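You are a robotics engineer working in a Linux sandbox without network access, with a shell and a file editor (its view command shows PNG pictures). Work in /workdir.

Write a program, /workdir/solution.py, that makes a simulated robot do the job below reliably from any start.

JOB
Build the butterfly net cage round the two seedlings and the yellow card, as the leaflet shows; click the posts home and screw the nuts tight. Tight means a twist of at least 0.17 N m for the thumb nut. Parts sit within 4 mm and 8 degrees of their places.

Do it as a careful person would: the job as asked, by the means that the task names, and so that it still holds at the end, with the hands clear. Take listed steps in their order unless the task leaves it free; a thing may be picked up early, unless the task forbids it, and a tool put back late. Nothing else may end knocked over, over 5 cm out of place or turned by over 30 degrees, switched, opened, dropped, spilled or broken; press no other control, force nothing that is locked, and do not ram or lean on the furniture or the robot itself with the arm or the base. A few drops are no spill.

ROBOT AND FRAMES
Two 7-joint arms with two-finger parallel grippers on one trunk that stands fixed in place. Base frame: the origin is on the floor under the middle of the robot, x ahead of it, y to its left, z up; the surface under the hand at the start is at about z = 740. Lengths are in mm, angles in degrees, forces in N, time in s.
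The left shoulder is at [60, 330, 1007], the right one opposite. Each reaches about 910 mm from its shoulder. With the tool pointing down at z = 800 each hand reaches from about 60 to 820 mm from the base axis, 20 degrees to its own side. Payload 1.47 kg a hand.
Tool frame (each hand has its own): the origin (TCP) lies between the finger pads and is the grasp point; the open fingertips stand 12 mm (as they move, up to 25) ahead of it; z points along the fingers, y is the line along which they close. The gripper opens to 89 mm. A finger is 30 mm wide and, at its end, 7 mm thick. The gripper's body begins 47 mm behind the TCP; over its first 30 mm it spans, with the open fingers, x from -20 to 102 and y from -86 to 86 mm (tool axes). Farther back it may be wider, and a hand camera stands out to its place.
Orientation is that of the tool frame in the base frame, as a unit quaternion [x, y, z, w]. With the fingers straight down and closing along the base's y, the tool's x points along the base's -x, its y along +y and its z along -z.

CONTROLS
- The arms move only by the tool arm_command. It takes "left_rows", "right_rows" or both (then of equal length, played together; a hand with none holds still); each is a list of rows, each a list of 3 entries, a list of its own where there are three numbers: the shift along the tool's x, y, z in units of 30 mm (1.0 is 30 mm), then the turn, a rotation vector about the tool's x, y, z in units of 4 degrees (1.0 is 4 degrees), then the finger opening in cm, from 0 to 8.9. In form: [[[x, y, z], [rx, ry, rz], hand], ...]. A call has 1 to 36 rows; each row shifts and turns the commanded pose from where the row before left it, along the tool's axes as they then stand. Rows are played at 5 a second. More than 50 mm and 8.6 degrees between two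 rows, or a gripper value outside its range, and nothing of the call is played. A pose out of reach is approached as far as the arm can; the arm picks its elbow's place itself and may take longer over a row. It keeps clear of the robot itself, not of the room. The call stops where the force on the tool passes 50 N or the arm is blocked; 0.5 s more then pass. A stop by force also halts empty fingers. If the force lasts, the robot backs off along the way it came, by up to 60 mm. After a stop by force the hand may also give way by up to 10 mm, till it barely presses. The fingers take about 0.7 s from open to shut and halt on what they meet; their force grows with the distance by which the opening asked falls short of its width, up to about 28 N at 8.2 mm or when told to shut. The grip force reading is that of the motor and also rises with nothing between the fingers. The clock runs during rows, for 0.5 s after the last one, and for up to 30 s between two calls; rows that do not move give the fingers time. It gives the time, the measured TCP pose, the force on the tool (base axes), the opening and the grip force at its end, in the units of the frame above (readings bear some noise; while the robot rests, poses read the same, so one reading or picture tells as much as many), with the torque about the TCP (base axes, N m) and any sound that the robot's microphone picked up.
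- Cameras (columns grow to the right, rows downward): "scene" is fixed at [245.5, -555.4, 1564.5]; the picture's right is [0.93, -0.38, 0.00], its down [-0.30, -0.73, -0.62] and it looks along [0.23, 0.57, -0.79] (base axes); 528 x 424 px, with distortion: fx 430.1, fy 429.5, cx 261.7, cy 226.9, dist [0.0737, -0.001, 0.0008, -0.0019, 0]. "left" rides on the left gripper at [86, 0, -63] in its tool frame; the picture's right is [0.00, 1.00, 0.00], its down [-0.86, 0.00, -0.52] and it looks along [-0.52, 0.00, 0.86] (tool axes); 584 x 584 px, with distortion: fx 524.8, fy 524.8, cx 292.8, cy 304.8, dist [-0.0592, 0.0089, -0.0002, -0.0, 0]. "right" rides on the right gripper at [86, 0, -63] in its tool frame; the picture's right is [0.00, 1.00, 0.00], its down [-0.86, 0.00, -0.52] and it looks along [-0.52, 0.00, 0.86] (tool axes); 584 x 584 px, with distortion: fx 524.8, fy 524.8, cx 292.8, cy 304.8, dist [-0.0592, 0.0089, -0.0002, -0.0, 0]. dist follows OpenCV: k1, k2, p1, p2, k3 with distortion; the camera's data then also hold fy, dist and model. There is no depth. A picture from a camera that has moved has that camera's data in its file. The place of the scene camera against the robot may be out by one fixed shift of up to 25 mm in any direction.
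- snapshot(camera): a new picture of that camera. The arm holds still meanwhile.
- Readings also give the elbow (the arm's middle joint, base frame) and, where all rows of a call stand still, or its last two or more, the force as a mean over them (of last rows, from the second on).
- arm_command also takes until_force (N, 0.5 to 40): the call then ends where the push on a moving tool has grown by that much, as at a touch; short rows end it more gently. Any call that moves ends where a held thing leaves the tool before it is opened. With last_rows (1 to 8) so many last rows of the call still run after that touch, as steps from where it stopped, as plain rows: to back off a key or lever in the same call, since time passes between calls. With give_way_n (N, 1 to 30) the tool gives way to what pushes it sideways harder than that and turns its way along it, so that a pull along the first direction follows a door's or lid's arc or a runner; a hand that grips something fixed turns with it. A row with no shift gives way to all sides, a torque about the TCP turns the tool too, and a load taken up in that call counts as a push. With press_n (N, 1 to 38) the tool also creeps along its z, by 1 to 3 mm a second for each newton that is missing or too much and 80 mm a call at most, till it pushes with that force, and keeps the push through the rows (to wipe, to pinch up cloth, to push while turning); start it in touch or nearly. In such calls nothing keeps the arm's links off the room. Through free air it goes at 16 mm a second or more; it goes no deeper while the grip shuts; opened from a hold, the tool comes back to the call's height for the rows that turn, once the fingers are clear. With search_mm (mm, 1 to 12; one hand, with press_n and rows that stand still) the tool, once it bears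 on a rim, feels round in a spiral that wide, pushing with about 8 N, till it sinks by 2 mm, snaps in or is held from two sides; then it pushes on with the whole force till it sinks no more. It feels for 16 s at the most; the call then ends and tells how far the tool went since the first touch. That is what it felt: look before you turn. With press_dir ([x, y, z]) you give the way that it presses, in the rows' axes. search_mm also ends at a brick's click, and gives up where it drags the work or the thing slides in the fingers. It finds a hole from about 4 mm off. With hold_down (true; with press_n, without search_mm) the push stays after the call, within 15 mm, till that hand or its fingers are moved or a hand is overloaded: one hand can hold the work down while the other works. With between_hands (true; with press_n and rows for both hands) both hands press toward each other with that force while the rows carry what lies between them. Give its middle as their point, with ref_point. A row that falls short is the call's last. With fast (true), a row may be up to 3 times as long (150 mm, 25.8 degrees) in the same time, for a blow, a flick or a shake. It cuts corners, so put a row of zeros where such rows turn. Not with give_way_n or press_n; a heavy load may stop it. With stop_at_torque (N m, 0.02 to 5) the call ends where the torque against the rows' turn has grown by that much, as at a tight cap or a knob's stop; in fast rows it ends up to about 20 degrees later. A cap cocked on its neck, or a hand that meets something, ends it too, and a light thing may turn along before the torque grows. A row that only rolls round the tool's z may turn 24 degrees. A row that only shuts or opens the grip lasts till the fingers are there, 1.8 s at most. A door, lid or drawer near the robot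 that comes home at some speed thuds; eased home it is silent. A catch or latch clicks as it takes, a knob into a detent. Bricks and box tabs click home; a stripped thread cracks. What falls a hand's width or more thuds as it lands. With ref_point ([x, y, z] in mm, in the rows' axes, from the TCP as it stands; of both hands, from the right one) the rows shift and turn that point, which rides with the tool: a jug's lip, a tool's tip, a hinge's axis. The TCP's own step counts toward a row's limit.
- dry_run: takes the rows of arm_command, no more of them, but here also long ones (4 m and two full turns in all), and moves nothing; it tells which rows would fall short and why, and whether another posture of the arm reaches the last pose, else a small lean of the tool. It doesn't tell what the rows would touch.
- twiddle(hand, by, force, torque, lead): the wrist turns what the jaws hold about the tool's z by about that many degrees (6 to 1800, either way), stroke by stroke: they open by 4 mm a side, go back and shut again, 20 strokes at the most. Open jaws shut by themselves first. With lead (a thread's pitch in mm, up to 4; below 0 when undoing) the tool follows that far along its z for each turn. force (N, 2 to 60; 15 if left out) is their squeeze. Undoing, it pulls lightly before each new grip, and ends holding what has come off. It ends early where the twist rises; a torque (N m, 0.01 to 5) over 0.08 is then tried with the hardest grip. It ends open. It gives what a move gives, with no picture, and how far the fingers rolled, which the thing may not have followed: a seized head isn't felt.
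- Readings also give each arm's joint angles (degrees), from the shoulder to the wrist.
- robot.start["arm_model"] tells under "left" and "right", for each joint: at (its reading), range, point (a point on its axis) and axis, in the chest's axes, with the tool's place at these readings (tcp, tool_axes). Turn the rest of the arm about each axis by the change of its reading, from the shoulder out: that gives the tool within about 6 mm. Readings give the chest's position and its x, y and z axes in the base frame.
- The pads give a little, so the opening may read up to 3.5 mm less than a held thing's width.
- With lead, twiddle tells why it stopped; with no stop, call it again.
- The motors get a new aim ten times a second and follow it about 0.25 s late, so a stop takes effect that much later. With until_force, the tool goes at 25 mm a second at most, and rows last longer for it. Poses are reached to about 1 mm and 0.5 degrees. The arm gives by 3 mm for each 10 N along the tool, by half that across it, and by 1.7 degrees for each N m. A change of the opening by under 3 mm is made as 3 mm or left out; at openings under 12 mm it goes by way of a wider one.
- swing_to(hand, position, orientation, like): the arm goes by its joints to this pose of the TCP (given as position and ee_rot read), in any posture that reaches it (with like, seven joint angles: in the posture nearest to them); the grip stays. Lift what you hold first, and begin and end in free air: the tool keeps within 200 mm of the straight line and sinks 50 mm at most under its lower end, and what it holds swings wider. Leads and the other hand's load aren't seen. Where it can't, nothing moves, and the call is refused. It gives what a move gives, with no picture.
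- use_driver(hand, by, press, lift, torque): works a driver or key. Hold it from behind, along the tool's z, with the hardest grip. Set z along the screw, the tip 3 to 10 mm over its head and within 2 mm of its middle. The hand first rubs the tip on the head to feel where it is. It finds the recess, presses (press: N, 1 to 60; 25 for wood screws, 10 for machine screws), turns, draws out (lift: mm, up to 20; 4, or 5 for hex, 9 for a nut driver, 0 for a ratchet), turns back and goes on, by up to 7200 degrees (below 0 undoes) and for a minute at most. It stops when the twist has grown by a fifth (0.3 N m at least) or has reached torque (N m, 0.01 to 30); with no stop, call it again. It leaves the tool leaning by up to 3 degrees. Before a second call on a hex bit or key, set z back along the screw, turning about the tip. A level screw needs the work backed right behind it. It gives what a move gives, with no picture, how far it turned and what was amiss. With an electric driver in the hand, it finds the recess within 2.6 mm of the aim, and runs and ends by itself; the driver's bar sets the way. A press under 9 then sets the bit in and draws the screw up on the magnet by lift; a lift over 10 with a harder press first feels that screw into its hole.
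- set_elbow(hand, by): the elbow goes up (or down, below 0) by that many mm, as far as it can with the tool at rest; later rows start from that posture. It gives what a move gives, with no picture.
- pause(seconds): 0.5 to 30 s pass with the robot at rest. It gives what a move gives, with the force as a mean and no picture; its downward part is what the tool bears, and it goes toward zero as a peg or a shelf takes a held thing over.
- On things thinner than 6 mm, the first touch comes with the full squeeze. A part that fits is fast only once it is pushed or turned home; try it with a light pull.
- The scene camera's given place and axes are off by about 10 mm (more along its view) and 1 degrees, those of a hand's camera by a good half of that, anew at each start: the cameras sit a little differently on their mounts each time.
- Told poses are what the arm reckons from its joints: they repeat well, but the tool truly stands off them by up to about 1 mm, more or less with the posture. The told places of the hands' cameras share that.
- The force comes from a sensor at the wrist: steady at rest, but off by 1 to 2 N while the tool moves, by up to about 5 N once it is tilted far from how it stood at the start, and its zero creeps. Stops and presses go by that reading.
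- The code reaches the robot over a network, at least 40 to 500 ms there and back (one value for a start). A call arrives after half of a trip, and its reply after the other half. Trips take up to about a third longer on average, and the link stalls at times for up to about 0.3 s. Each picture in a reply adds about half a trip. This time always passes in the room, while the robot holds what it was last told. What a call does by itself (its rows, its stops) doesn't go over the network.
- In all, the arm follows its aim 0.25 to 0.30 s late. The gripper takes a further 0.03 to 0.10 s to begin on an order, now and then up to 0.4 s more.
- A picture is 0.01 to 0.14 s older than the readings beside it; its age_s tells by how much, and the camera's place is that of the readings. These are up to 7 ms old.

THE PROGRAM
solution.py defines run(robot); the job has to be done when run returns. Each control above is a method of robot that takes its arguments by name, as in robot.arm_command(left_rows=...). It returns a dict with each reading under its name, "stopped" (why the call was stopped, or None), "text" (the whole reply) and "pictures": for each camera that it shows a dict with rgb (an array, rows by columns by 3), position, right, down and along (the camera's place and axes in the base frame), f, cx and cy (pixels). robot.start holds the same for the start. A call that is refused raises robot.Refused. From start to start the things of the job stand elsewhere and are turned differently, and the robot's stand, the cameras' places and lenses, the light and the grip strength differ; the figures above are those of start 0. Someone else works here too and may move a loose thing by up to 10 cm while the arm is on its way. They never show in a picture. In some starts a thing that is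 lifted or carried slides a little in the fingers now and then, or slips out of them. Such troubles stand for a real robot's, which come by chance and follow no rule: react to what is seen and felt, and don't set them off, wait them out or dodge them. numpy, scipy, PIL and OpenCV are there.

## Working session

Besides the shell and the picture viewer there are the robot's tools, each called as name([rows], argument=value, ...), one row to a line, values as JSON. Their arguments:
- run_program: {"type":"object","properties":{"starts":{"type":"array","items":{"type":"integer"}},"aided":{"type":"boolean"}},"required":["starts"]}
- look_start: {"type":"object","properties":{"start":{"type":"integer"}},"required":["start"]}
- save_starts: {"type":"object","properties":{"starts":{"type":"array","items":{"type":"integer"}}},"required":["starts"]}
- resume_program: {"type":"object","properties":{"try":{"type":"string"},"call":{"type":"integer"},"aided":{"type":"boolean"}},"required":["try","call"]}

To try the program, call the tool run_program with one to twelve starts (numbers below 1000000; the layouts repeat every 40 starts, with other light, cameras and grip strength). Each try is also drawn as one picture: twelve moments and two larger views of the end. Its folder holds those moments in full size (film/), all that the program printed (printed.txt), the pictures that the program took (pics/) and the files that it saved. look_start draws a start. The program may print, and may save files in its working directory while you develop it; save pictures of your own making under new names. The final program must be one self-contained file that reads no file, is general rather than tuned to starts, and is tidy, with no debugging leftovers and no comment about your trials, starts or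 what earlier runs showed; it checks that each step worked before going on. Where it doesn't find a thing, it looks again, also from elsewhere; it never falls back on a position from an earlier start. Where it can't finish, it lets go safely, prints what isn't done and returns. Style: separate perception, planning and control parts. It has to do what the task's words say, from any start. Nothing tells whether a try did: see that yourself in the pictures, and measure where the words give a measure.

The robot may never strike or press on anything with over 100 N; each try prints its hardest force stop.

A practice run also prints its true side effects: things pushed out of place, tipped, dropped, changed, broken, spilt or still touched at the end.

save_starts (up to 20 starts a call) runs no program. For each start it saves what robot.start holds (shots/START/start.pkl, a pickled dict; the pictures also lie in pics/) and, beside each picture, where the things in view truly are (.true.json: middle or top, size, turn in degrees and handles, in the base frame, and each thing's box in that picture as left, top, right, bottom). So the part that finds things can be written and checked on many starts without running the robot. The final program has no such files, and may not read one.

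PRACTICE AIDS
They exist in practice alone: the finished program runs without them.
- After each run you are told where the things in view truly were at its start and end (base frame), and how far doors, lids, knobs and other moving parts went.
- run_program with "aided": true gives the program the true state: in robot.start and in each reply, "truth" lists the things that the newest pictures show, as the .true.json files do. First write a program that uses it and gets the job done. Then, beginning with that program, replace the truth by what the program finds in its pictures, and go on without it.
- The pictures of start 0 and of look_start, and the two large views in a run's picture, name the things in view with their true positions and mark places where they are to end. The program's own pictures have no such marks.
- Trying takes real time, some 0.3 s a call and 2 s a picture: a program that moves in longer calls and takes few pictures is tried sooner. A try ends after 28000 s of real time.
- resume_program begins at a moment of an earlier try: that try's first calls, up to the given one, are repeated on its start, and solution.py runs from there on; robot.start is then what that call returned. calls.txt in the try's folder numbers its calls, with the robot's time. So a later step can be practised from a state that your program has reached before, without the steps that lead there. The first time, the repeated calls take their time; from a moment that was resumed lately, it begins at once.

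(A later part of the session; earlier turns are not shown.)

```bash
cd /workdir; for s in 41 51 90; do echo == $s; grep -v "found\|swung" runs/024_start$s/log.txt | head -24 | cut -c1-260; done
```

```text
== 41
#22 t35 calibrated right 0.87 [663.9 130.2 767.2] [-0.6  3.4 -1.9]
#56 t80 calibrated left 0.57 [663.3 124.  784.1] [  7.3   7.2 -13. ]
#123 t207 take yellow card right 1.10 [ 643.6 -222.7  828.3] -90.13 [22.  -0.1  0. ]
#127 t213 examined yellow card [0.72 0.50/32] [-4.2 -5.   0. ] [ 0.  0. -0.]
#127 t213 MISHAP a yellow card is a little off
#130 t222 take yellow card right 1.10 [ 639.4 -227.7  828.3] -90.16 [22.  -0.1  0. ]
#134 t230 examined yellow card [0.82 0.50/36] [-0.4 -0.6  0. ] [ 0.   0.  -0.2]
#141 t242 gripped 2.90 [-0.4 -0.1  0.5] [-0.2  0.2  0.4] [-33.  40.  43. 101.  -5.  47. -84.]
#145 t252 held [1.00 0.50/7] [  2.6   0.  -15.3] [-0.  -1.8 -0. ] 2.90
#145 t252 cage [0.34 0.27/67] [-2.3  5.4 -1.6] -0.29
#150 t259 cage [0.38 0.38/124] [4.4 5.6 0.1] 3.54
#150 t259 cage far [0.39 0.36/122] [ 0.4  5.5 -0.1]
#153 t273 held [0.88 0.50/6] [  2.7   0.  -15.3] [-0.  -1.8 -0. ] 2.90
#153 t273 cage [0.24 0.21/62] [ 9.3  5.8 -2.7] -0.11
#160 t284 lowered 0.40 [-0.3  0.4  1.3] [ 0.1 -0.8  0.4]
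#166 t290 cage [0.38 0.33/119] [ 4.7 -0.1  0.2] -0.20
#170 t296 cage [0.31 0.29/94] [ 4.3  5.6 -0. ] 3.54
#170 t296 cage far [0.28 0.23/89] [ 0.1  3.8 -0.1]
#174 t307 cage [0.31 0.27/94] [ 4.1  5.6 -0.1] 3.57
#178 t312 cage [0.30 0.26/94] [ 0.1  3.5 -0.2] -1.65
#178 t312 cage far [0.30 0.25/92] [ 0.1  3.6 -0.2]
#178 t312 MISHAP the cage is not to be seen
#182 t323 cage [0.40 0.36/111] [-3.5  0.3 -0.3] -0.26
#186 t328 cage [0.31 0.26/97] [ 0.2  4.1 -0.2] -1.78
== 51
#22 t30 calibrated right 0.90 [663.4 -19.9 767.2] [ 3.7 -2.5 -3.5]
#56 t69 calibrated left 0.74 [664.3 -19.6 767.9] [4.1 2.  0.3]
#75 t100 take yellow card right 0.40 [ 638.6 -384.5  810.7] 89.95 [ 0. -0.  0.]
#79 t107 examined yellow card [1.00 0.90/51] [-0. -0.  0.] [ 0.  0. -0.]
#86 t118 gripped 2.80 [ 0.3 -0.1  0.5] [ 0.2 -0.2 -0.2] [ -0.  32.  -6. 100.   4.  48.  82.]
#90 t125 held [0.16 0.15/3] [-0.1 -0.1 -2.1] [0.  0.2 0. ] 4.30
#90 t125 cage [0.33 0.16/54] [-3.3  9.4 -0.2] -3.37
#94 t130 cage [0.33 0.11/116] [-2.7  9.6 -0.4] -3.20
#94 t130 cage far [0.84 0.82/298] [  2.4 103.4  -0.8]
#97 t144 held [0.32 0.20/6] [ 0.1  0.1 -0.1] [-0.  -0.1 -0. ] 5.20
#97 t144 cage [0.84 0.80/149] [-0.2 -0.4  0.5] -0.14
#98 t145 short right [ 33.   73.4  10.9  21.1 -10.9  84.6  39. ] [ 302.1 -161.1 1041. ] [666.6  83.4 831.5] 20.40 t: 145.3 left_position: [329.4, 478.6, 1150.8] left_ee_rot: [0.984, 0.175, -0.002, -0.002] left_force: [0.1, 0.2, 0.3] left_moment: [-0.05, 0.02, 
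#100 t147 raised [32.7 71.3 10.  25.  -9.9 82.7 39.1] [ 302.  -162.9 1052.1] 20.06
#100 t147 MISHAP the right arm did not get there: out of reach
#101 t150    reply arm_command None stopped in row 9 (right hand): the held thing left the tool; the commanded pose is now the measured one
== 90
#22 t32 calibrated right 0.57 [663.4  36.2 781.3] [  7.7  -3.1 -12. ]
#56 t75 calibrated left 0.85 [664.   30.6 767.1] [  2.5  -1.1 -10. ]
#75 t109 take yellow card right 0.70 [ 638.8 -333.1  810.2] 90.23 [-8. -0.  0.]
#79 t116 examined yellow card [0.75 0.50/37] [ 4.2 -3.9  0. ] [0. 0. 0.]
#79 t116 MISHAP a yellow card is a little off
#80 t116 take yellow card right 0.70 [ 643.  -337.   810.2] 90.23 [-8. -0.  0.]
#84 t119 examined yellow card [0.74 0.38/39] [-0.8 -3.7  0. ] [ 0.   0.  -0.8]
#90 t130 gripped 3.20 [-2.3 -0.4  1. ] [-0.7 -0.1 -0.3] [  4.  32.  -4. 100.  -8.  49.  97.]
#94 t137 held [0.03 0.10/0] [0. 0. 0.] [ 0. -0. -0.] 2.90
#94 t137 cage [0.96 0.92/181] [ 8.2  3.7 12.3] -0.12
#101 t147 lowered 0.63 [ 0.  -0.1  1. ] [0.7 0.4 0.6]
#107 t154 cage [0.90 0.84/295] [-1.7  0.3  1.1] 0.02
#107 t154 seated yellow card [0.85 0.50/41] [-0.2 -1.3 -0. ] [ 0.8 -0.3 -0.6]
#110 t163 take seedling left 0.10 [596.  200.8 799.1] 150.00 [ 0. -0.  0.]
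#114 t170 examined seedling [0.82 0.61/34] [-0.3 -0.2  0. ] [0. 0. 0.]
#127 t187 gripped 49.70 [-0.1  0.   0. ] [-0.3 -0.1  0.3] [  6.  28.   8. 109.  -5.  44. -12.]
#131 t195 held [0.89 0.83/39] [ 1.2 -0.1 -0.1] [-0.  -1.4  0. ] 49.70
#131 t195 cage [0.30 0.23/31] [ 5.  -2.  -0.8] 0.23
#135 t202 cage [0.47 0.41/162] [-7.2 -0.6 -0.5] 0.21
#135 t202 cage far [0.47 0.40/162] [-7.3 -0.6 -0.4]
#138 t218 held [0.88 0.79/38] [ 1.1 -0.1 -0.1] [-0.  -1.6 -0. ] 49.70
#138 t218 cage [0.36 0.16/41] [-8.4 -1.  -0.1] 0.18
#145 t229 lowered -0.01 [0.3 0.1 0.6] [-0.3 -0.2 -0. ]
#151 t234 cage [0.43 0.36/81] [ 4.9  1.8 -0.1] 0.23
```

```bash
cd /workdir && python3 sm.py 024_start0 024_start42 024_start89 | cut -c1-220 | grep -v "post\|seedling"; grep -h -B1 " tight " runs/024_start{0,42,89}/log.txt | grep stroke | sed 's/  */ /g; s/\. / /g' | cut -c1-200; grep -h -A1 "short [lr]" runs/024_start42/log.txt | cut -c1-250
```

```text
== 024_start0
#75 card R c0.4 l0: lo-0.3
#177 nut L c2.7 l57: held(0.73|-0.9 0. -1.5|0. 2.2 0.) lo-0.4
#350 panel R c1.2 l0: lo12.9
#377 panel R c1.2 l0: lo13.3
#410 panel R c0.5 l0: lo-1.5
#439 panel R c0.5 l0: lo-1.4
#478 roof L c0.0 l0: lo1.2
#517 nut R c-0.2 l0: lo9.1 se3.2 pr3.2 tighten(right 144 -90.05 [-0. 0. 0.]) tight(True 0.25)
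#631 nut R c-0.2 l0: lo9.7 se2.5 tighten(right 144 -71.94 [-0. 0. 0.]) tight(True 0.34)
#759 nut L c-0.2 l0: lo8.8 se3.0 pr2.9 tighten(left 144 -162.68 [-0. 0. 0.]) tight(True 0.23)
#885 nut L c0.2 l0: held(0.49|-0.1 0.1 -0.2|0. -0.5 0.) lo4.5 pr2.0 tighten(left 144 -145.15 [-0. 0. 0.]) tight(False 0.07) !!a nut does not get tight tighten(left 144 -145.81 [-0. 0. 0.]) tight(True 0.26)
== 024_start42
#75 card R c0.4 l0: lo-0.1
#169 nut L c2.5 l60: lo6.5
#331 panel R c1.3 l0: lo13.5
#359 panel R c1.2 l0: lo13.1 seat(0.68 0.63/33|-0.1 0. -0.3)
#386 panel R c0.7 l8: lo-0.6
#417 panel R c0.5 l0: lo0.4
#460 roof L c0.0 l0: !!a roof is a little off
#469 roof L c0.0 l0: lo2.4
#500 nut L c-0.1 l0: !!a thumb nut is a little off
#507 nut L c-0.1 l0: lo3.4 pr3.3 tighten(left 144 -126.18 [-0. 0. 0.]) tight(True 0.21)
#620 nut R c-0.1 l0: !!a thumb nut is a little off
#625 nut R c-0.1 l0: lo9.1 se3.5 pr3.4 tighten(right 144 -90.96 [-0. 0. 0.]) tight(False 0.14) !!a nut does not get tight tighten(right 144 -91.20 [-0. 0. 0.]) tight(True 0.26)
#783 nut R c0.1 l8: !!a thumb nut is a little off
#788 nut R c0.1 l8: lo8.7 se-1.4 cage(0.92 0.87/148|2.7 4.6 0.6) tighten(right 144 -72.58 [-0. 0. 0.]) tight(True 0.24) cage(0.91 0.85/131|-5.2 -4.9 -0.3)
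#929 nut L c-0.1 l0: !!a thumb nut is a little off
#936 nut L c-0.1 l0: !!the left arm did not get there: out of reach lo-0.8
#972 nut L c-0.1 l0: !!the left arm did not get there: out of reach lo-0.2
#1006 nut L c-0.1 l0: !!the left arm did not get there: out of reach lo-0.0
#1044 nut L c-0.1 l0: cage(0.56 0.46/37|-0.1 -1.9 1.1) lo9.7 se4.2 pr4.2 tighten(left 144 -149.08 [-0. 0. 0.]) tight(True 0.29)
== 024_start89
#75 card R c0.4 l0: lo0.2 seat(0.08 0.08/4|0.1 -0.4 0.1) seat(0.30 0.08/13|0. -0.3 -0.)
#252 nut L c1.3 l15: lo0.5
#277 nut R c1.9 l61: lo5.9
#450 panel R c1.1 l0: lo12.8
#489 panel L c1.7 l22: lo16.6
#520 panel R c0.9 l15: lo-0.6
#547 panel R c0.4 l0: lo0.1
#578 roof L c0.0 l0: held(0.77|0.1 0.5 -0.|-0.1 -0.1 -3.8) lo2.3
#608 nut R c-0.1 l0: held(0.66|-1.5 0.1 -0.4|0. 2.1 0.) lo9.3 se3.0 pr2.9 tighten(right 144 -90.18 [-0. 0. 0.]) tight(True 0.25)
#723 nut L c-0.2 l0: lo9.1 se3.3 pr3.3 tighten(left 144 -126.63 [-0. 0. 0.]) tight(False 0.15) !!a nut does not get tight tighten(left 144 -126.98 [-0. 0. 0.]) tight(True 0.21)
#886 nut L c-0.1 l0: lo9.2 se3.4 pr3.4 tighten(right 144 -73.96 [-0. 0. 0.]) tight(True 0.25) cage(0.93 0.88/132|3.1 -2. -0.6)
#1029 nut R c-0.2 l0: lo8.4 se-3.0 tighten(left 144 -128.68 [-0. 0. 0.]) tight(True 0.26)
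#624 t1034 stroke 35.70 [ 1.4 0.4 -0.1] 23.20 [ 7 9 10 5 17 5 9 10 14 21 21 22 31.]
#750 t1269 stroke 71.33 [0 0.9 0.2] 24.40 [ 4 7 10 7 11 3 7 17 9 15 18 17 18 19 24 29 22 27 18 34 33 30 38.]
#878 t1518 stroke 59.52 [-0.8 0.1 1.1] 24.80 [ 3 5 6 7 9 7 11 3 6 19 5 17 27 18 13 12 21 26 26 16.]
#1005 t1743 stroke 87.21 [-0.7 0.3 1.7] 24.40 [ 9 7 1 17 0 4 3 28 4 22 9 18 12 11 -2.]
#1030 t1774 stroke 21.33 [0 0.2 1.2] 23.20 [16 17 30 32.]
#611 t928 stroke 51.76 [-1.2 1.8 3.3] 24.80 [ 9 6 12 14 19 12 27 20 22 21 21 27 22 23 17.]
#737 t1154 stroke 39.76 [-0.4 -0.1 3.1] 24.80 [ 4 -0 6 -2 5 10 11 13 14 12 19 16 19 16 8.]
#776 t1197 stroke 56.28 [1 0.9 0 ] 24.80 [19 23 14 25 26 35 13 37 25 37 48 29 24 26.]
#920 t1455 stroke 118.78 [-1.1 0.9 0 ] 24.80 [ 4 7 9 11 10 14 14 17 23 18 18 18 26 21 26 32 13 23 41 27 31 44 25 26 21.]
#1174 t1871 stroke 99.98 [-3.3 -0.3 -0.1] 23.20 [ 0 6 6 5 2 3 -5 16 11 9 29 14 21 18 21 31 36.]
#714 t1187 stroke 35.57 [ 0.3 -0.4 2.9] 23.30 [-0 2 6 11 10 3 21 13 15 26 19 24 32.]
#841 t1414 stroke 51.88 [-0.1 2.2 0.3] 24.70 [ 5 3 6 8 5 9 12 10 11 14 18 21 23 28 24 18 14 13.]
#877 t1457 stroke 59.91 [-1.1 0.1 0.5] 24.70 [10 7 -4 15 24 24 30 20 31 28 43 45 26 24 14.]
#1022 t1713 stroke 91.68 [-1.1 -0.1 0.4] 24.00 [ 7 9 11 10 14 12 13 26 21 22 20 29 28 30 30 37 45 25 17 32.]
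#1135 t1921 stroke 85.29 [1.2 0.1 0.6] 23.30 [ 8 6 7 14 12 14 18 21 16 27 23 20 34.]
#960 t1512 short left [175.3 -66.2 -91.   80.7 -66.5  92.8   0.8] [ 332.   300.1 1123.8] [ 503.6 -109.8  914.6] 24.37 t: 1512.3 left_position: [500.3, -88.3, 925.6] left_ee_rot: [0.791, -0.612, 0.002, -0.001] left_force: [-0.3, -0.3, 0.1] left_moment
#962 t1514 raised [175.3 -64.6 -92.7  80.8 -64.7  91.5   0.2] [ 328.9  299.8 1129.8] 24.83
--
#993 t1561 short left [175.3 -65.4 -91.8  80.8 -65.4  92.2   0.3] [ 330.   300.1 1128.1] [ 503.5 -109.5  914.5] 24.52 t: 1561.3 left_position: [498.5, -88.8, 926.7] left_ee_rot: [0.789, -0.614, 0.001, 0.001] left_force: [0.0, 0.3, -0.1] left_moment: 
#995 t1563 raised [175.3 -64.3 -93.   80.8 -64.1  91.2   0. ] [ 328.   299.  1131.9] 24.47
--
#1028 t1613 short left [175.1 -63.9 -93.4  80.8 -63.7  90.7  -0.3] [ 328.   300.2 1132.9] [ 503.7 -109.8  914. ] 25.55 t: 1612.7 left_position: [501.0, -88.0, 927.0] left_ee_rot: [0.79, -0.614, 0.003, 0.002] left_force: [0.2, 0.1, -0.3] left_moment: 
#1030 t1614 raised [175.1 -65.  -92.2  80.6 -64.9  91.5   0. ] [ 330.1  300.1 1129.1] 25.30
```

```bash
cd /workdir; wc -l src/*; cat src/a_head.py src/b_kit.py
```

```text
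  107 src/a_head.py
  296 src/b_kit.py
   86 src/c_0scene.py
  229 src/c_edges.py
   94 src/d_locate.py
  121 src/d_mfind.py
   54 src/d_nheld.py
   60 src/dev_collect.py
   33 src/dev_tail.py
  272 src/e_plan.py
  210 src/f_control.py
  524 src/g_job.py
 2086 total
"""Build the butterfly net cage round the two seedlings and the yellow card.

The file has six parts: geometry, the kit (shapes and seats), perception (hand cameras),
planning (grasps and paths), control (arms) and the job (the leaflet's steps).
Lengths are in mm, angles in degrees, forces in N. A pose is a 4 x 4 matrix.
"""
import itertools
from dataclasses import dataclass, field, replace
from functools import cached_property, lru_cache

import cv2
import numpy as np
from scipy import ndimage
from scipy.spatial.transform import Rotation


# ======================================================================================
# Geometry
# ======================================================================================

LAST, DEBUG, DEV_TIGHT = {}, False, [0.24, 0.33, 0.42, 0.6]  # dev
UP = np.array([0.0, 0.0, 1.0])
TOOL_DOWN = np.diag([-1.0, 1.0, -1.0, 1.0])


def shift(x=0.0, y=0.0, z=0.0):
    pose = np.eye(4)
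    pose[:3, 3] = x, y, z
    return pose


def turn(x=0.0, y=0.0, z=0.0):
    """The pose of a turn about the origin, given as a rotation vector."""
    pose = np.eye(4)
    pose[:3, :3] = cv2.Rodrigues(np.radians(np.array([x, y, z], float)))[0]
    return pose


def inverse(pose):
    result = np.eye(4)
    result[:3, :3] = pose[:3, :3].T
    result[:3, 3] = -pose[:3, :3].T @ pose[:3, 3]
    return result


def rigid(pose):
    """A pose rid of rounding errors."""
    return shift(*pose[:3, 3]) @ turn(*turn_of(pose))


def apply(pose, points):
    return np.asarray(points, float) @ pose[:3, :3].T + pose[:3, 3]


def place_of(pose):
    return pose[:3, 3]


def turn_of(pose):
    """The rotation vector of a pose."""
    return np.degrees(Rotation.from_matrix(pose[:3, :3]).as_rotvec())


def turned_about(point, rotation, pose):
    """The pose after a turn (rotation vector) about a point."""
    return shift(*point) @ turn(*rotation) @ shift(*-np.asarray(point, float)) @ pose


def heading(vector):
    return np.degrees(np.arctan2(vector[1], vector[0]))


def angle_between(first, second):
    return np.degrees(np.arctan2(np.linalg.norm(np.cross(first, second)), np.dot(first, second)))


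def tilt_of(pose):
    return angle_between(pose[:3, 2], UP)


def wrapped(angle, period=360.0):
    return (angle + period / 2) % period - period / 2


def unit(vectors):
    return vectors / np.maximum(np.linalg.norm(vectors, axis=-1, keepdims=True), 1e-9)


def distance(first, second):
    """How far apart the origins of two poses are."""
    return float(np.linalg.norm(place_of(first) - place_of(second)))


def swing_between(first, second):
    """The rotation vector of the shortest turn from one direction to another."""
    return unit(np.cross(first, second)) * angle_between(first, second)


def attitude(yaw, lean=0.0):
    """A tool pointing down. At yaw 180 its camera is on the +x side; a lean below 0 raises it."""
    return turn(z=yaw) @ turn(y=-lean) @ TOOL_DOWN


def yaw_and_swing(tool):
    """Split a tool's orientation into a yaw about the vertical and a swing away from it."""
    swing = swing_between(-UP, tool[:3, 2])
    return heading((turn(*-swing) @ tool @ TOOL_DOWN)[:3, 0]), swing


# ======================================================================================
# The kit: shapes of the parts and of the hand, and the parts' seats on the base
# ======================================================================================

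def oblong(length, width, x=0.0, y=0.0):
    return np.array([[1, 1], [-1, 1], [-1, -1], [1, -1]]) * [length / 2, width / 2] + [x, y]


def circle(diameter, x=0.0, y=0.0, sides=20):
    angles = np.arange(sides) * 2 * np.pi / sides
    return np.column_stack([np.cos(angles), np.sin(angles)]) * diameter / 2 + [x, y]


def level(ring, z):
    return np.column_stack([ring, np.full(len(ring), float(z))])


class Solid:
    """A convex prism or frustum along z. One without a tint is in the way, but hides nothing."""

    def __init__(self, ring, low, high, tint=None, top_ring=None):
        self.tint = tint
        self.bottom, self.top = level(ring, low), level(ring if top_ring is None else top_ring, high)
        self.corners = np.vstack([self.bottom, self.top])
        self.sides = unit(np.cross(np.roll(self.bottom, -1, 0) - self.bottom, self.top - self.bottom))
        self.planes = np.vstack([np.column_stack([self.sides, -np.sum(self.sides * self.bottom, 1)]),
                                 [0, 0, 1, -high], [0, 0, -1, low]])

    def skin(self, spacing):
        """Points all over the surface."""
        def between(first, second):
            count = int(np.ceil(np.linalg.norm(first - second, axis=-1).max() / spacing)) + 1
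            return np.linspace(first, second, count).reshape(-1, 3)

        faces = []
        for i in range(len(self.sides)):
            count = int(np.ceil(max(np.linalg.norm(ring[i - 1] - ring[i])
                                    for ring in (self.bottom, self.top)) / spacing)) + 1
            low, high = (np.linspace(ring[i - 1], ring[i], count) for ring in (self.bottom, self.top))
            faces += [between(low, high), between(low, self.bottom.mean(0) + 0 * low),
                      between(high, self.top.mean(0) + 0 * high)]
        points = np.vstack(faces)
        return points[np.unique(np.round(points / (0.5 * spacing)), axis=0, return_index=True)[1]]


class Shape:
    """Solids, and edge points that can be found in pictures.

    An edge point shows when just one of its two faces looks at the camera. Its tint names the
    mix of colours that is higher on the inner side of the edge.
    """

    def __init__(self, spacing=4.0):
        self.spacing = spacing
        self.solids = []
        self.edges = np.zeros((0, 5, 3))      # point, tangent, outward, first face, second face
        self.tints = np.zeros(0, dtype=object)
        self.owners = np.zeros(0, dtype=int)

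    @cached_property
    def box(self):
        corners = np.vstack([solid.corners for solid in self.solids])
        low, high = corners.min(0), corners.max(0)
        return Solid(oblong(*(high - low)[:2], *(high + low)[:2] / 2), low[2], high[2])

    @cached_property
    def skin(self):
        return np.vstack([solid.skin(3.0 if np.ptp(solid.corners, axis=0).max() < 50 else 7.0)
                          for solid in self.solids])

    def add_edge(self, start, end, outward, tint, faces=(UP, -UP), owner=-1, trim=1.0):
        start, end = np.asarray(start, float), np.asarray(end, float)
        length = np.linalg.norm(end - start)
        count = max(1, int(round(length / self.spacing)))
        trim = min(trim, length / 4)
        tangent = (end - start) / length
        steps = trim + (np.arange(count) + 0.5) / count * (length - 2 * trim)
        rows = [[start + step * tangent, tangent, outward, *faces] for step in steps]
        self.edges = np.concatenate([self.edges, np.array(rows, float)])
        self.tints = np.concatenate([self.tints, [tint] * count])
        self.owners = np.concatenate([self.owners, [owner] * count])

    def add_solid(self, ring, low, high, tint=None, top_ring=None, outline=""):
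        """Outline says which of the solid's edges are looked for: sides, top, bottom."""
        solid = Solid(ring, low, high, tint, top_ring)
        for i, side in enumerate(solid.sides):
            j = (i + 1) % len(solid.sides)
            for name, start, end, other in (("sides", solid.bottom[j], solid.top[j], solid.sides[j]),
                                            ("top", solid.top[i], solid.top[j], UP),
                                            ("bottom", solid.bottom[i], solid.bottom[j], -UP)):
                if name in outline:
                    self.add_edge(start, end, side + other, tint, (side, other), len(self.solids))
        self.solids.append(solid)
        return self

    def add_patch(self, ring, z, tint, trim=1.0):
        """A hole or a spot of another colour on a level face."""
        points = level(ring, z)
        for start, end in zip(points, np.roll(points, -1, 0)):
            self.add_edge(start, end, unit(np.cross(end - start, UP)), tint, trim=trim)
        return self

    def add_cross_edges(self, length, width, z, tint, outward=1, faces=lambda end: (end, -UP)):
        """Short edges across both ends of a sheet, with points enough to count."""
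        for x, y in itertools.product((-length / 2, length / 2), np.linspace(-0.25, 0.25, 4) * width):
            end = np.array([np.sign(x), 0, 0])
            self.add_edge((x, y - 0.1, z), (x, y + 0.1, z), outward * end - 0.2 * UP, tint, faces(end))
        return self

    def add_strip(self, length, width, z, tint):
        """The narrow top of a sheet."""
        return self.add_cross_edges(length, width, z, tint, faces=lambda end: (UP, -UP)).add_patch(oblong(length, width), z, tint)


ALL_EDGES = "sides top bottom"
CORNERS = [(x, y) for x in (-95.0, 95.0) for y in (-60.0, 60.0)]
BASE_HEIGHT, BOARD_HEIGHT = 18.0, 10.0
SINK = 13.0                       # depth of the slot and the recesses
PEG, POST_BODY, STUD = 11.5, 100.0, 15.5
CARD_HEIGHT, POT_HEIGHT, PANEL_HEIGHT, ROOF_PLATE, KNOB_TOP, NUT_HEIGHT = 78.0, 47.0, 99.0, 4.0, 25.0, 15.0


def base_shape():
    """Origin in the middle of the top face, x along the long side. Parts have theirs at the foot."""
    shape = Shape(4.0).add_solid(oblong(230, 160), -BASE_HEIGHT, 0, "dark")
    top = level(oblong(230, 160), 0)
    for start, end in zip(top, np.roll(top, -1, 0)):
        side = unit(np.cross(end - start, UP))
        shape.add_edge(start, end, side, "dark", (UP, side), 0, trim=10)
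        shape.add_edge(start, end, side, "light", (UP, 0.15 * UP - side), 0, trim=10)
    shape.spacing = 3.0
    for x, y in CORNERS:
        shape.add_patch(oblong(14.4, 14.4, x, y), 0, "dark")
    for x in (-47, 47):
        shape.add_patch(circle(40.7, x, sides=36), 0, "dark")
    return shape.add_patch(oblong(3.9, 46), 0, "dark")


def card_shape(held=False):
    shape = Shape(3.0).add_solid(oblong(45, 3), 4.8, CARD_HEIGHT, "yellow", outline="sides")
    shape.add_solid(oblong(37, 3), 0, 4.8, "yellow", oblong(45, 3)).add_cross_edges(45, 3, 4.8, "yellow")
    if held:
        return shape.add_cross_edges(45, 3, CARD_HEIGHT, "white")
    return shape.add_strip(45, 3, CARD_HEIGHT, "bright")


def seedling_shape():
    shape = Shape(3.0)
    shape.add_solid(circle(34, sides=36), 0, POT_HEIGHT - 4, "clay", circle(48, sides=36), "sides bottom")
    shape.add_solid(circle(51, sides=36), POT_HEIGHT - 4, POT_HEIGHT, "clay", outline="top bottom")
    return shape.add_solid(circle(30, sides=12), 60, 88, None, circle(58, sides=12))


def post_shape():
    shape = Shape(3.0).add_solid(oblong(13.6, 13.6), 0, PEG, "green", outline="sides bottom")
    shape.add_solid(oblong(11, 11), PEG, PEG + POST_BODY, "green")
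    for x, y in oblong(13.8, 13.8):
        shape.add_solid(oblong(8.2, 8.2, x, y), PEG, PEG + POST_BODY, "green", outline=ALL_EDGES)
    return shape.add_solid(circle(6, sides=12), PEG + POST_BODY, PEG + POST_BODY + STUD, "dark")


def panel_shape(length):
    shape = Shape(4.0).add_solid(oblong(length, 4), 0, PANEL_HEIGHT - 8, "white")
    shape.add_solid(oblong(length, 4), PANEL_HEIGHT - 8, PANEL_HEIGHT, "white", oblong(length - 5, 4))
    return shape.add_strip(length - 5, 4, PANEL_HEIGHT, "white")


def held_panel_shape(length):
    """A panel as the hand that holds it sees it: edge on, with the seams of its frame."""
    shape = Shape(4.0).add_solid(oblong(length, 4), 4, PANEL_HEIGHT - 8, "white", outline="sides")
    shape.add_solid(oblong(length, 4), PANEL_HEIGHT - 8, PANEL_HEIGHT, "white", oblong(length - 5, 4), "sides")
    shape.add_patch(oblong(length - 5, 4), PANEL_HEIGHT, "white").add_cross_edges(length, 4, 4, "white")
    for outward in (1, -1):
        shape.add_cross_edges(length - 22.2 + 0.4 * outward, 4, PANEL_HEIGHT, "dark", outward, lambda end: (UP, -UP))
    return shape


def roof_shape():
    shape = Shape(5.0).add_solid(oblong(218, 148), 0, ROOF_PLATE, "white")
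    shape.add_patch(oblong(218, 148), ROOF_PLATE, "white", trim=8)
    for x in (-45.9, 45.9):
        shape.add_patch(oblong(73.3, 95.4, x), ROOF_PLATE, "dark")
    for x, y in CORNERS:
        shape.add_patch(circle(7.5, x, y, sides=10), ROOF_PLATE, "dark")
    return shape.add_solid(circle(24.6), KNOB_TOP - 12, KNOB_TOP, "green", outline="sides top")


def nut_shape():
    shape = Shape(2.0).add_solid(circle(14.6), 0, 4, "dark", outline="sides bottom")
    shape.add_solid(circle(24.3, sides=30), 4, NUT_HEIGHT, "dark", outline=ALL_EDGES)
    for z in (0, NUT_HEIGHT):
        shape.add_patch(circle(6.3, sides=12), z, "dark")
    return shape


def block(ring, low, high):
    return Shape().add_solid(ring, low, high, "dark")


@dataclass(frozen=True, eq=False)
class Look:
    """How a part that stands or lies in some way looks from above."""
    mark: str                   # the colour that gives it away,
    outline: np.ndarray         # the area that has this colour
    height: float               # and that area's height over the ground
    period: float               # the least turn that leaves the outline the same; 0 if round
    poses: tuple                # the part's possible poses, from the ground under the outline
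    hole: np.ndarray = None


@dataclass(frozen=True, eq=False)
class Kind:
    name: str
    shape: Shape
    period: float               # the least turn about its axis that leaves it the same; 0 if round
    middle: float               # the height of its middle
    looks: tuple
    holder: Shape = None        # what it stands in before it is used
    held_shape: Shape = None    # its shape from close by, if more of it shows then


def tumbled(middle, height, tilts):
    """Poses of a part that is tilted in any direction, with its middle at a height."""
    return tuple(shift(z=height) @ turn(z=yaw) @ turn(y=tilt) @ shift(z=-middle)
                 for tilt in tilts for yaw in range(0, 360, 30 if 0 < tilt < 180 else 360))


def panel_kind(name, length):
    look = Look("white", oblong(length - 5, 4), PANEL_HEIGHT, 180, (shift(),))
    return Kind(name, panel_shape(length), 180, 50, (look,), block(oblong(length + 8, 12), 0, 22),
                held_panel_shape(length))


BASE = Kind("base", base_shape(), 180, 0, (Look("wood", oblong(230, 160), BASE_HEIGHT, 180, (shift(z=BASE_HEIGHT),)),))
CARD = Kind("yellow card", card_shape(), 180, 39,
            (Look("yellow", oblong(45, 4), 55, 180, (shift(),)),), block(oblong(53, 11), 0, 22), card_shape(held=True))
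SEEDLING = Kind("seedling", seedling_shape(), 0, 26, (
    Look("clay", circle(52), POT_HEIGHT, 0, (shift(),), circle(44)),
    Look("clay", np.array([[23, 25], [-23, 17], [-23, -17], [23, -25]]), 22, 360,
         (shift(2, 0, 21) @ turn(y=80) @ shift(z=-26),))))
POST = Kind("corner post", post_shape(), 90, 62,
            (Look("green", oblong(22, 22), PEG + POST_BODY, 90, (shift(z=1),)),), block(oblong(25, 25), -1, 15))
SHORT_PANEL, LONG_PANEL = panel_kind("short panel", 108), panel_kind("long panel", 178)
ROOF = Kind("roof", roof_shape(), 180, 2, (Look("white", oblong(218, 148), 12, 180, (shift(z=8), shift()), oblong(165, 95)),),
            block(oblong(12, 174, 68), -8, 0).add_solid(oblong(12, 174, -68), -8, 0, "dark"))
NUT = Kind("thumb nut", nut_shape(), 0, 9,
           (Look("grey", circle(23), 11, 0, (shift(), *tumbled(9, 10, (25, 55, 90, 135, 180)))),))

LEAFLET = [                     # what goes where on the base, in the order of the leaflet's steps
    (CARD, [shift(z=-SINK) @ turn(z=90)]),
    (SEEDLING, [shift(x, 0, -SINK) for x in (-47, 47)]),
    (POST, [shift(x, y, -PEG) for x, y in CORNERS]),
    (SHORT_PANEL, [shift(x) @ turn(z=90) for x in (-95, 95)]),
    (LONG_PANEL, [shift(0, y) for y in (-60, 60)]),
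    (ROOF, [shift(z=POST_BODY)]),
    (NUT, [shift(x, y, POST_BODY + ROOF_PLATE) for x, y in CORNERS]),
]


def tip_depth(opening):
    """How far the fingertips stand ahead of the TCP."""
    return np.sqrt(55.0 ** 2 - (opening / 2 - 9) ** 2) - 29.6


@lru_cache(maxsize=None)
def hand_shape(opening):
    """The hand in the tool's frame, at an opening in whole mm."""
    shape, tip = Shape(), tip_depth(opening)
    for side in (1, -1):
        def across(length, inner, outer):
            return oblong(length, outer - inner, 0, side * (opening + inner + outer) / 2)

        shape.add_solid(across(32, 0, 7), tip - 4, tip, "dark", across(26, 0, 7))
        shape.add_solid(across(32, 0, 7), tip - 48, tip - 4, "dark")
        shape.add_solid(across(15, 7, 15), tip - 48, tip - 9, "dark")
        shape.add_solid(across(36, 0, 43), tip - 72, tip - 42, "dark", across(32, 0, 20))
    shape.add_solid(oblong(36, 86 + opening), -77, -47)
    shape.add_solid(oblong(70, 94), -220, -47)
    shape.add_solid(oblong(70, 60, 68), -100, -47)
    return shape.add_solid(oblong(24, 60, -42), -125, -78)


def finger_outline(opening):
    """The edges of half-open fingers that the hand's own camera sees."""
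    shape = Shape(1.0)
    for side in (1, -1):
        def point(x, y, z):
            return x, side * (opening / 2 + y), tip_depth(opening) + z

        shape.add_edge(point(15.45, 2, -2.2), point(15.45, 6.6, -2.2), UP, "dark", trim=0.5)
        shape.add_edge(point(15.95, 6.91, -6.66), point(15.95, 6.91, -17.66), (0, side, 0), "dark")
        shape.add_edge(point(5.5, 10.9, -9.31), point(5.5, 13.1, -9.31), UP, "dark", trim=0.5)
        shape.add_edge(point(7.23, 14.13, -14.66), point(7.23, 14.13, -32.66), (0, side, 0), "dark")
    return shape
```

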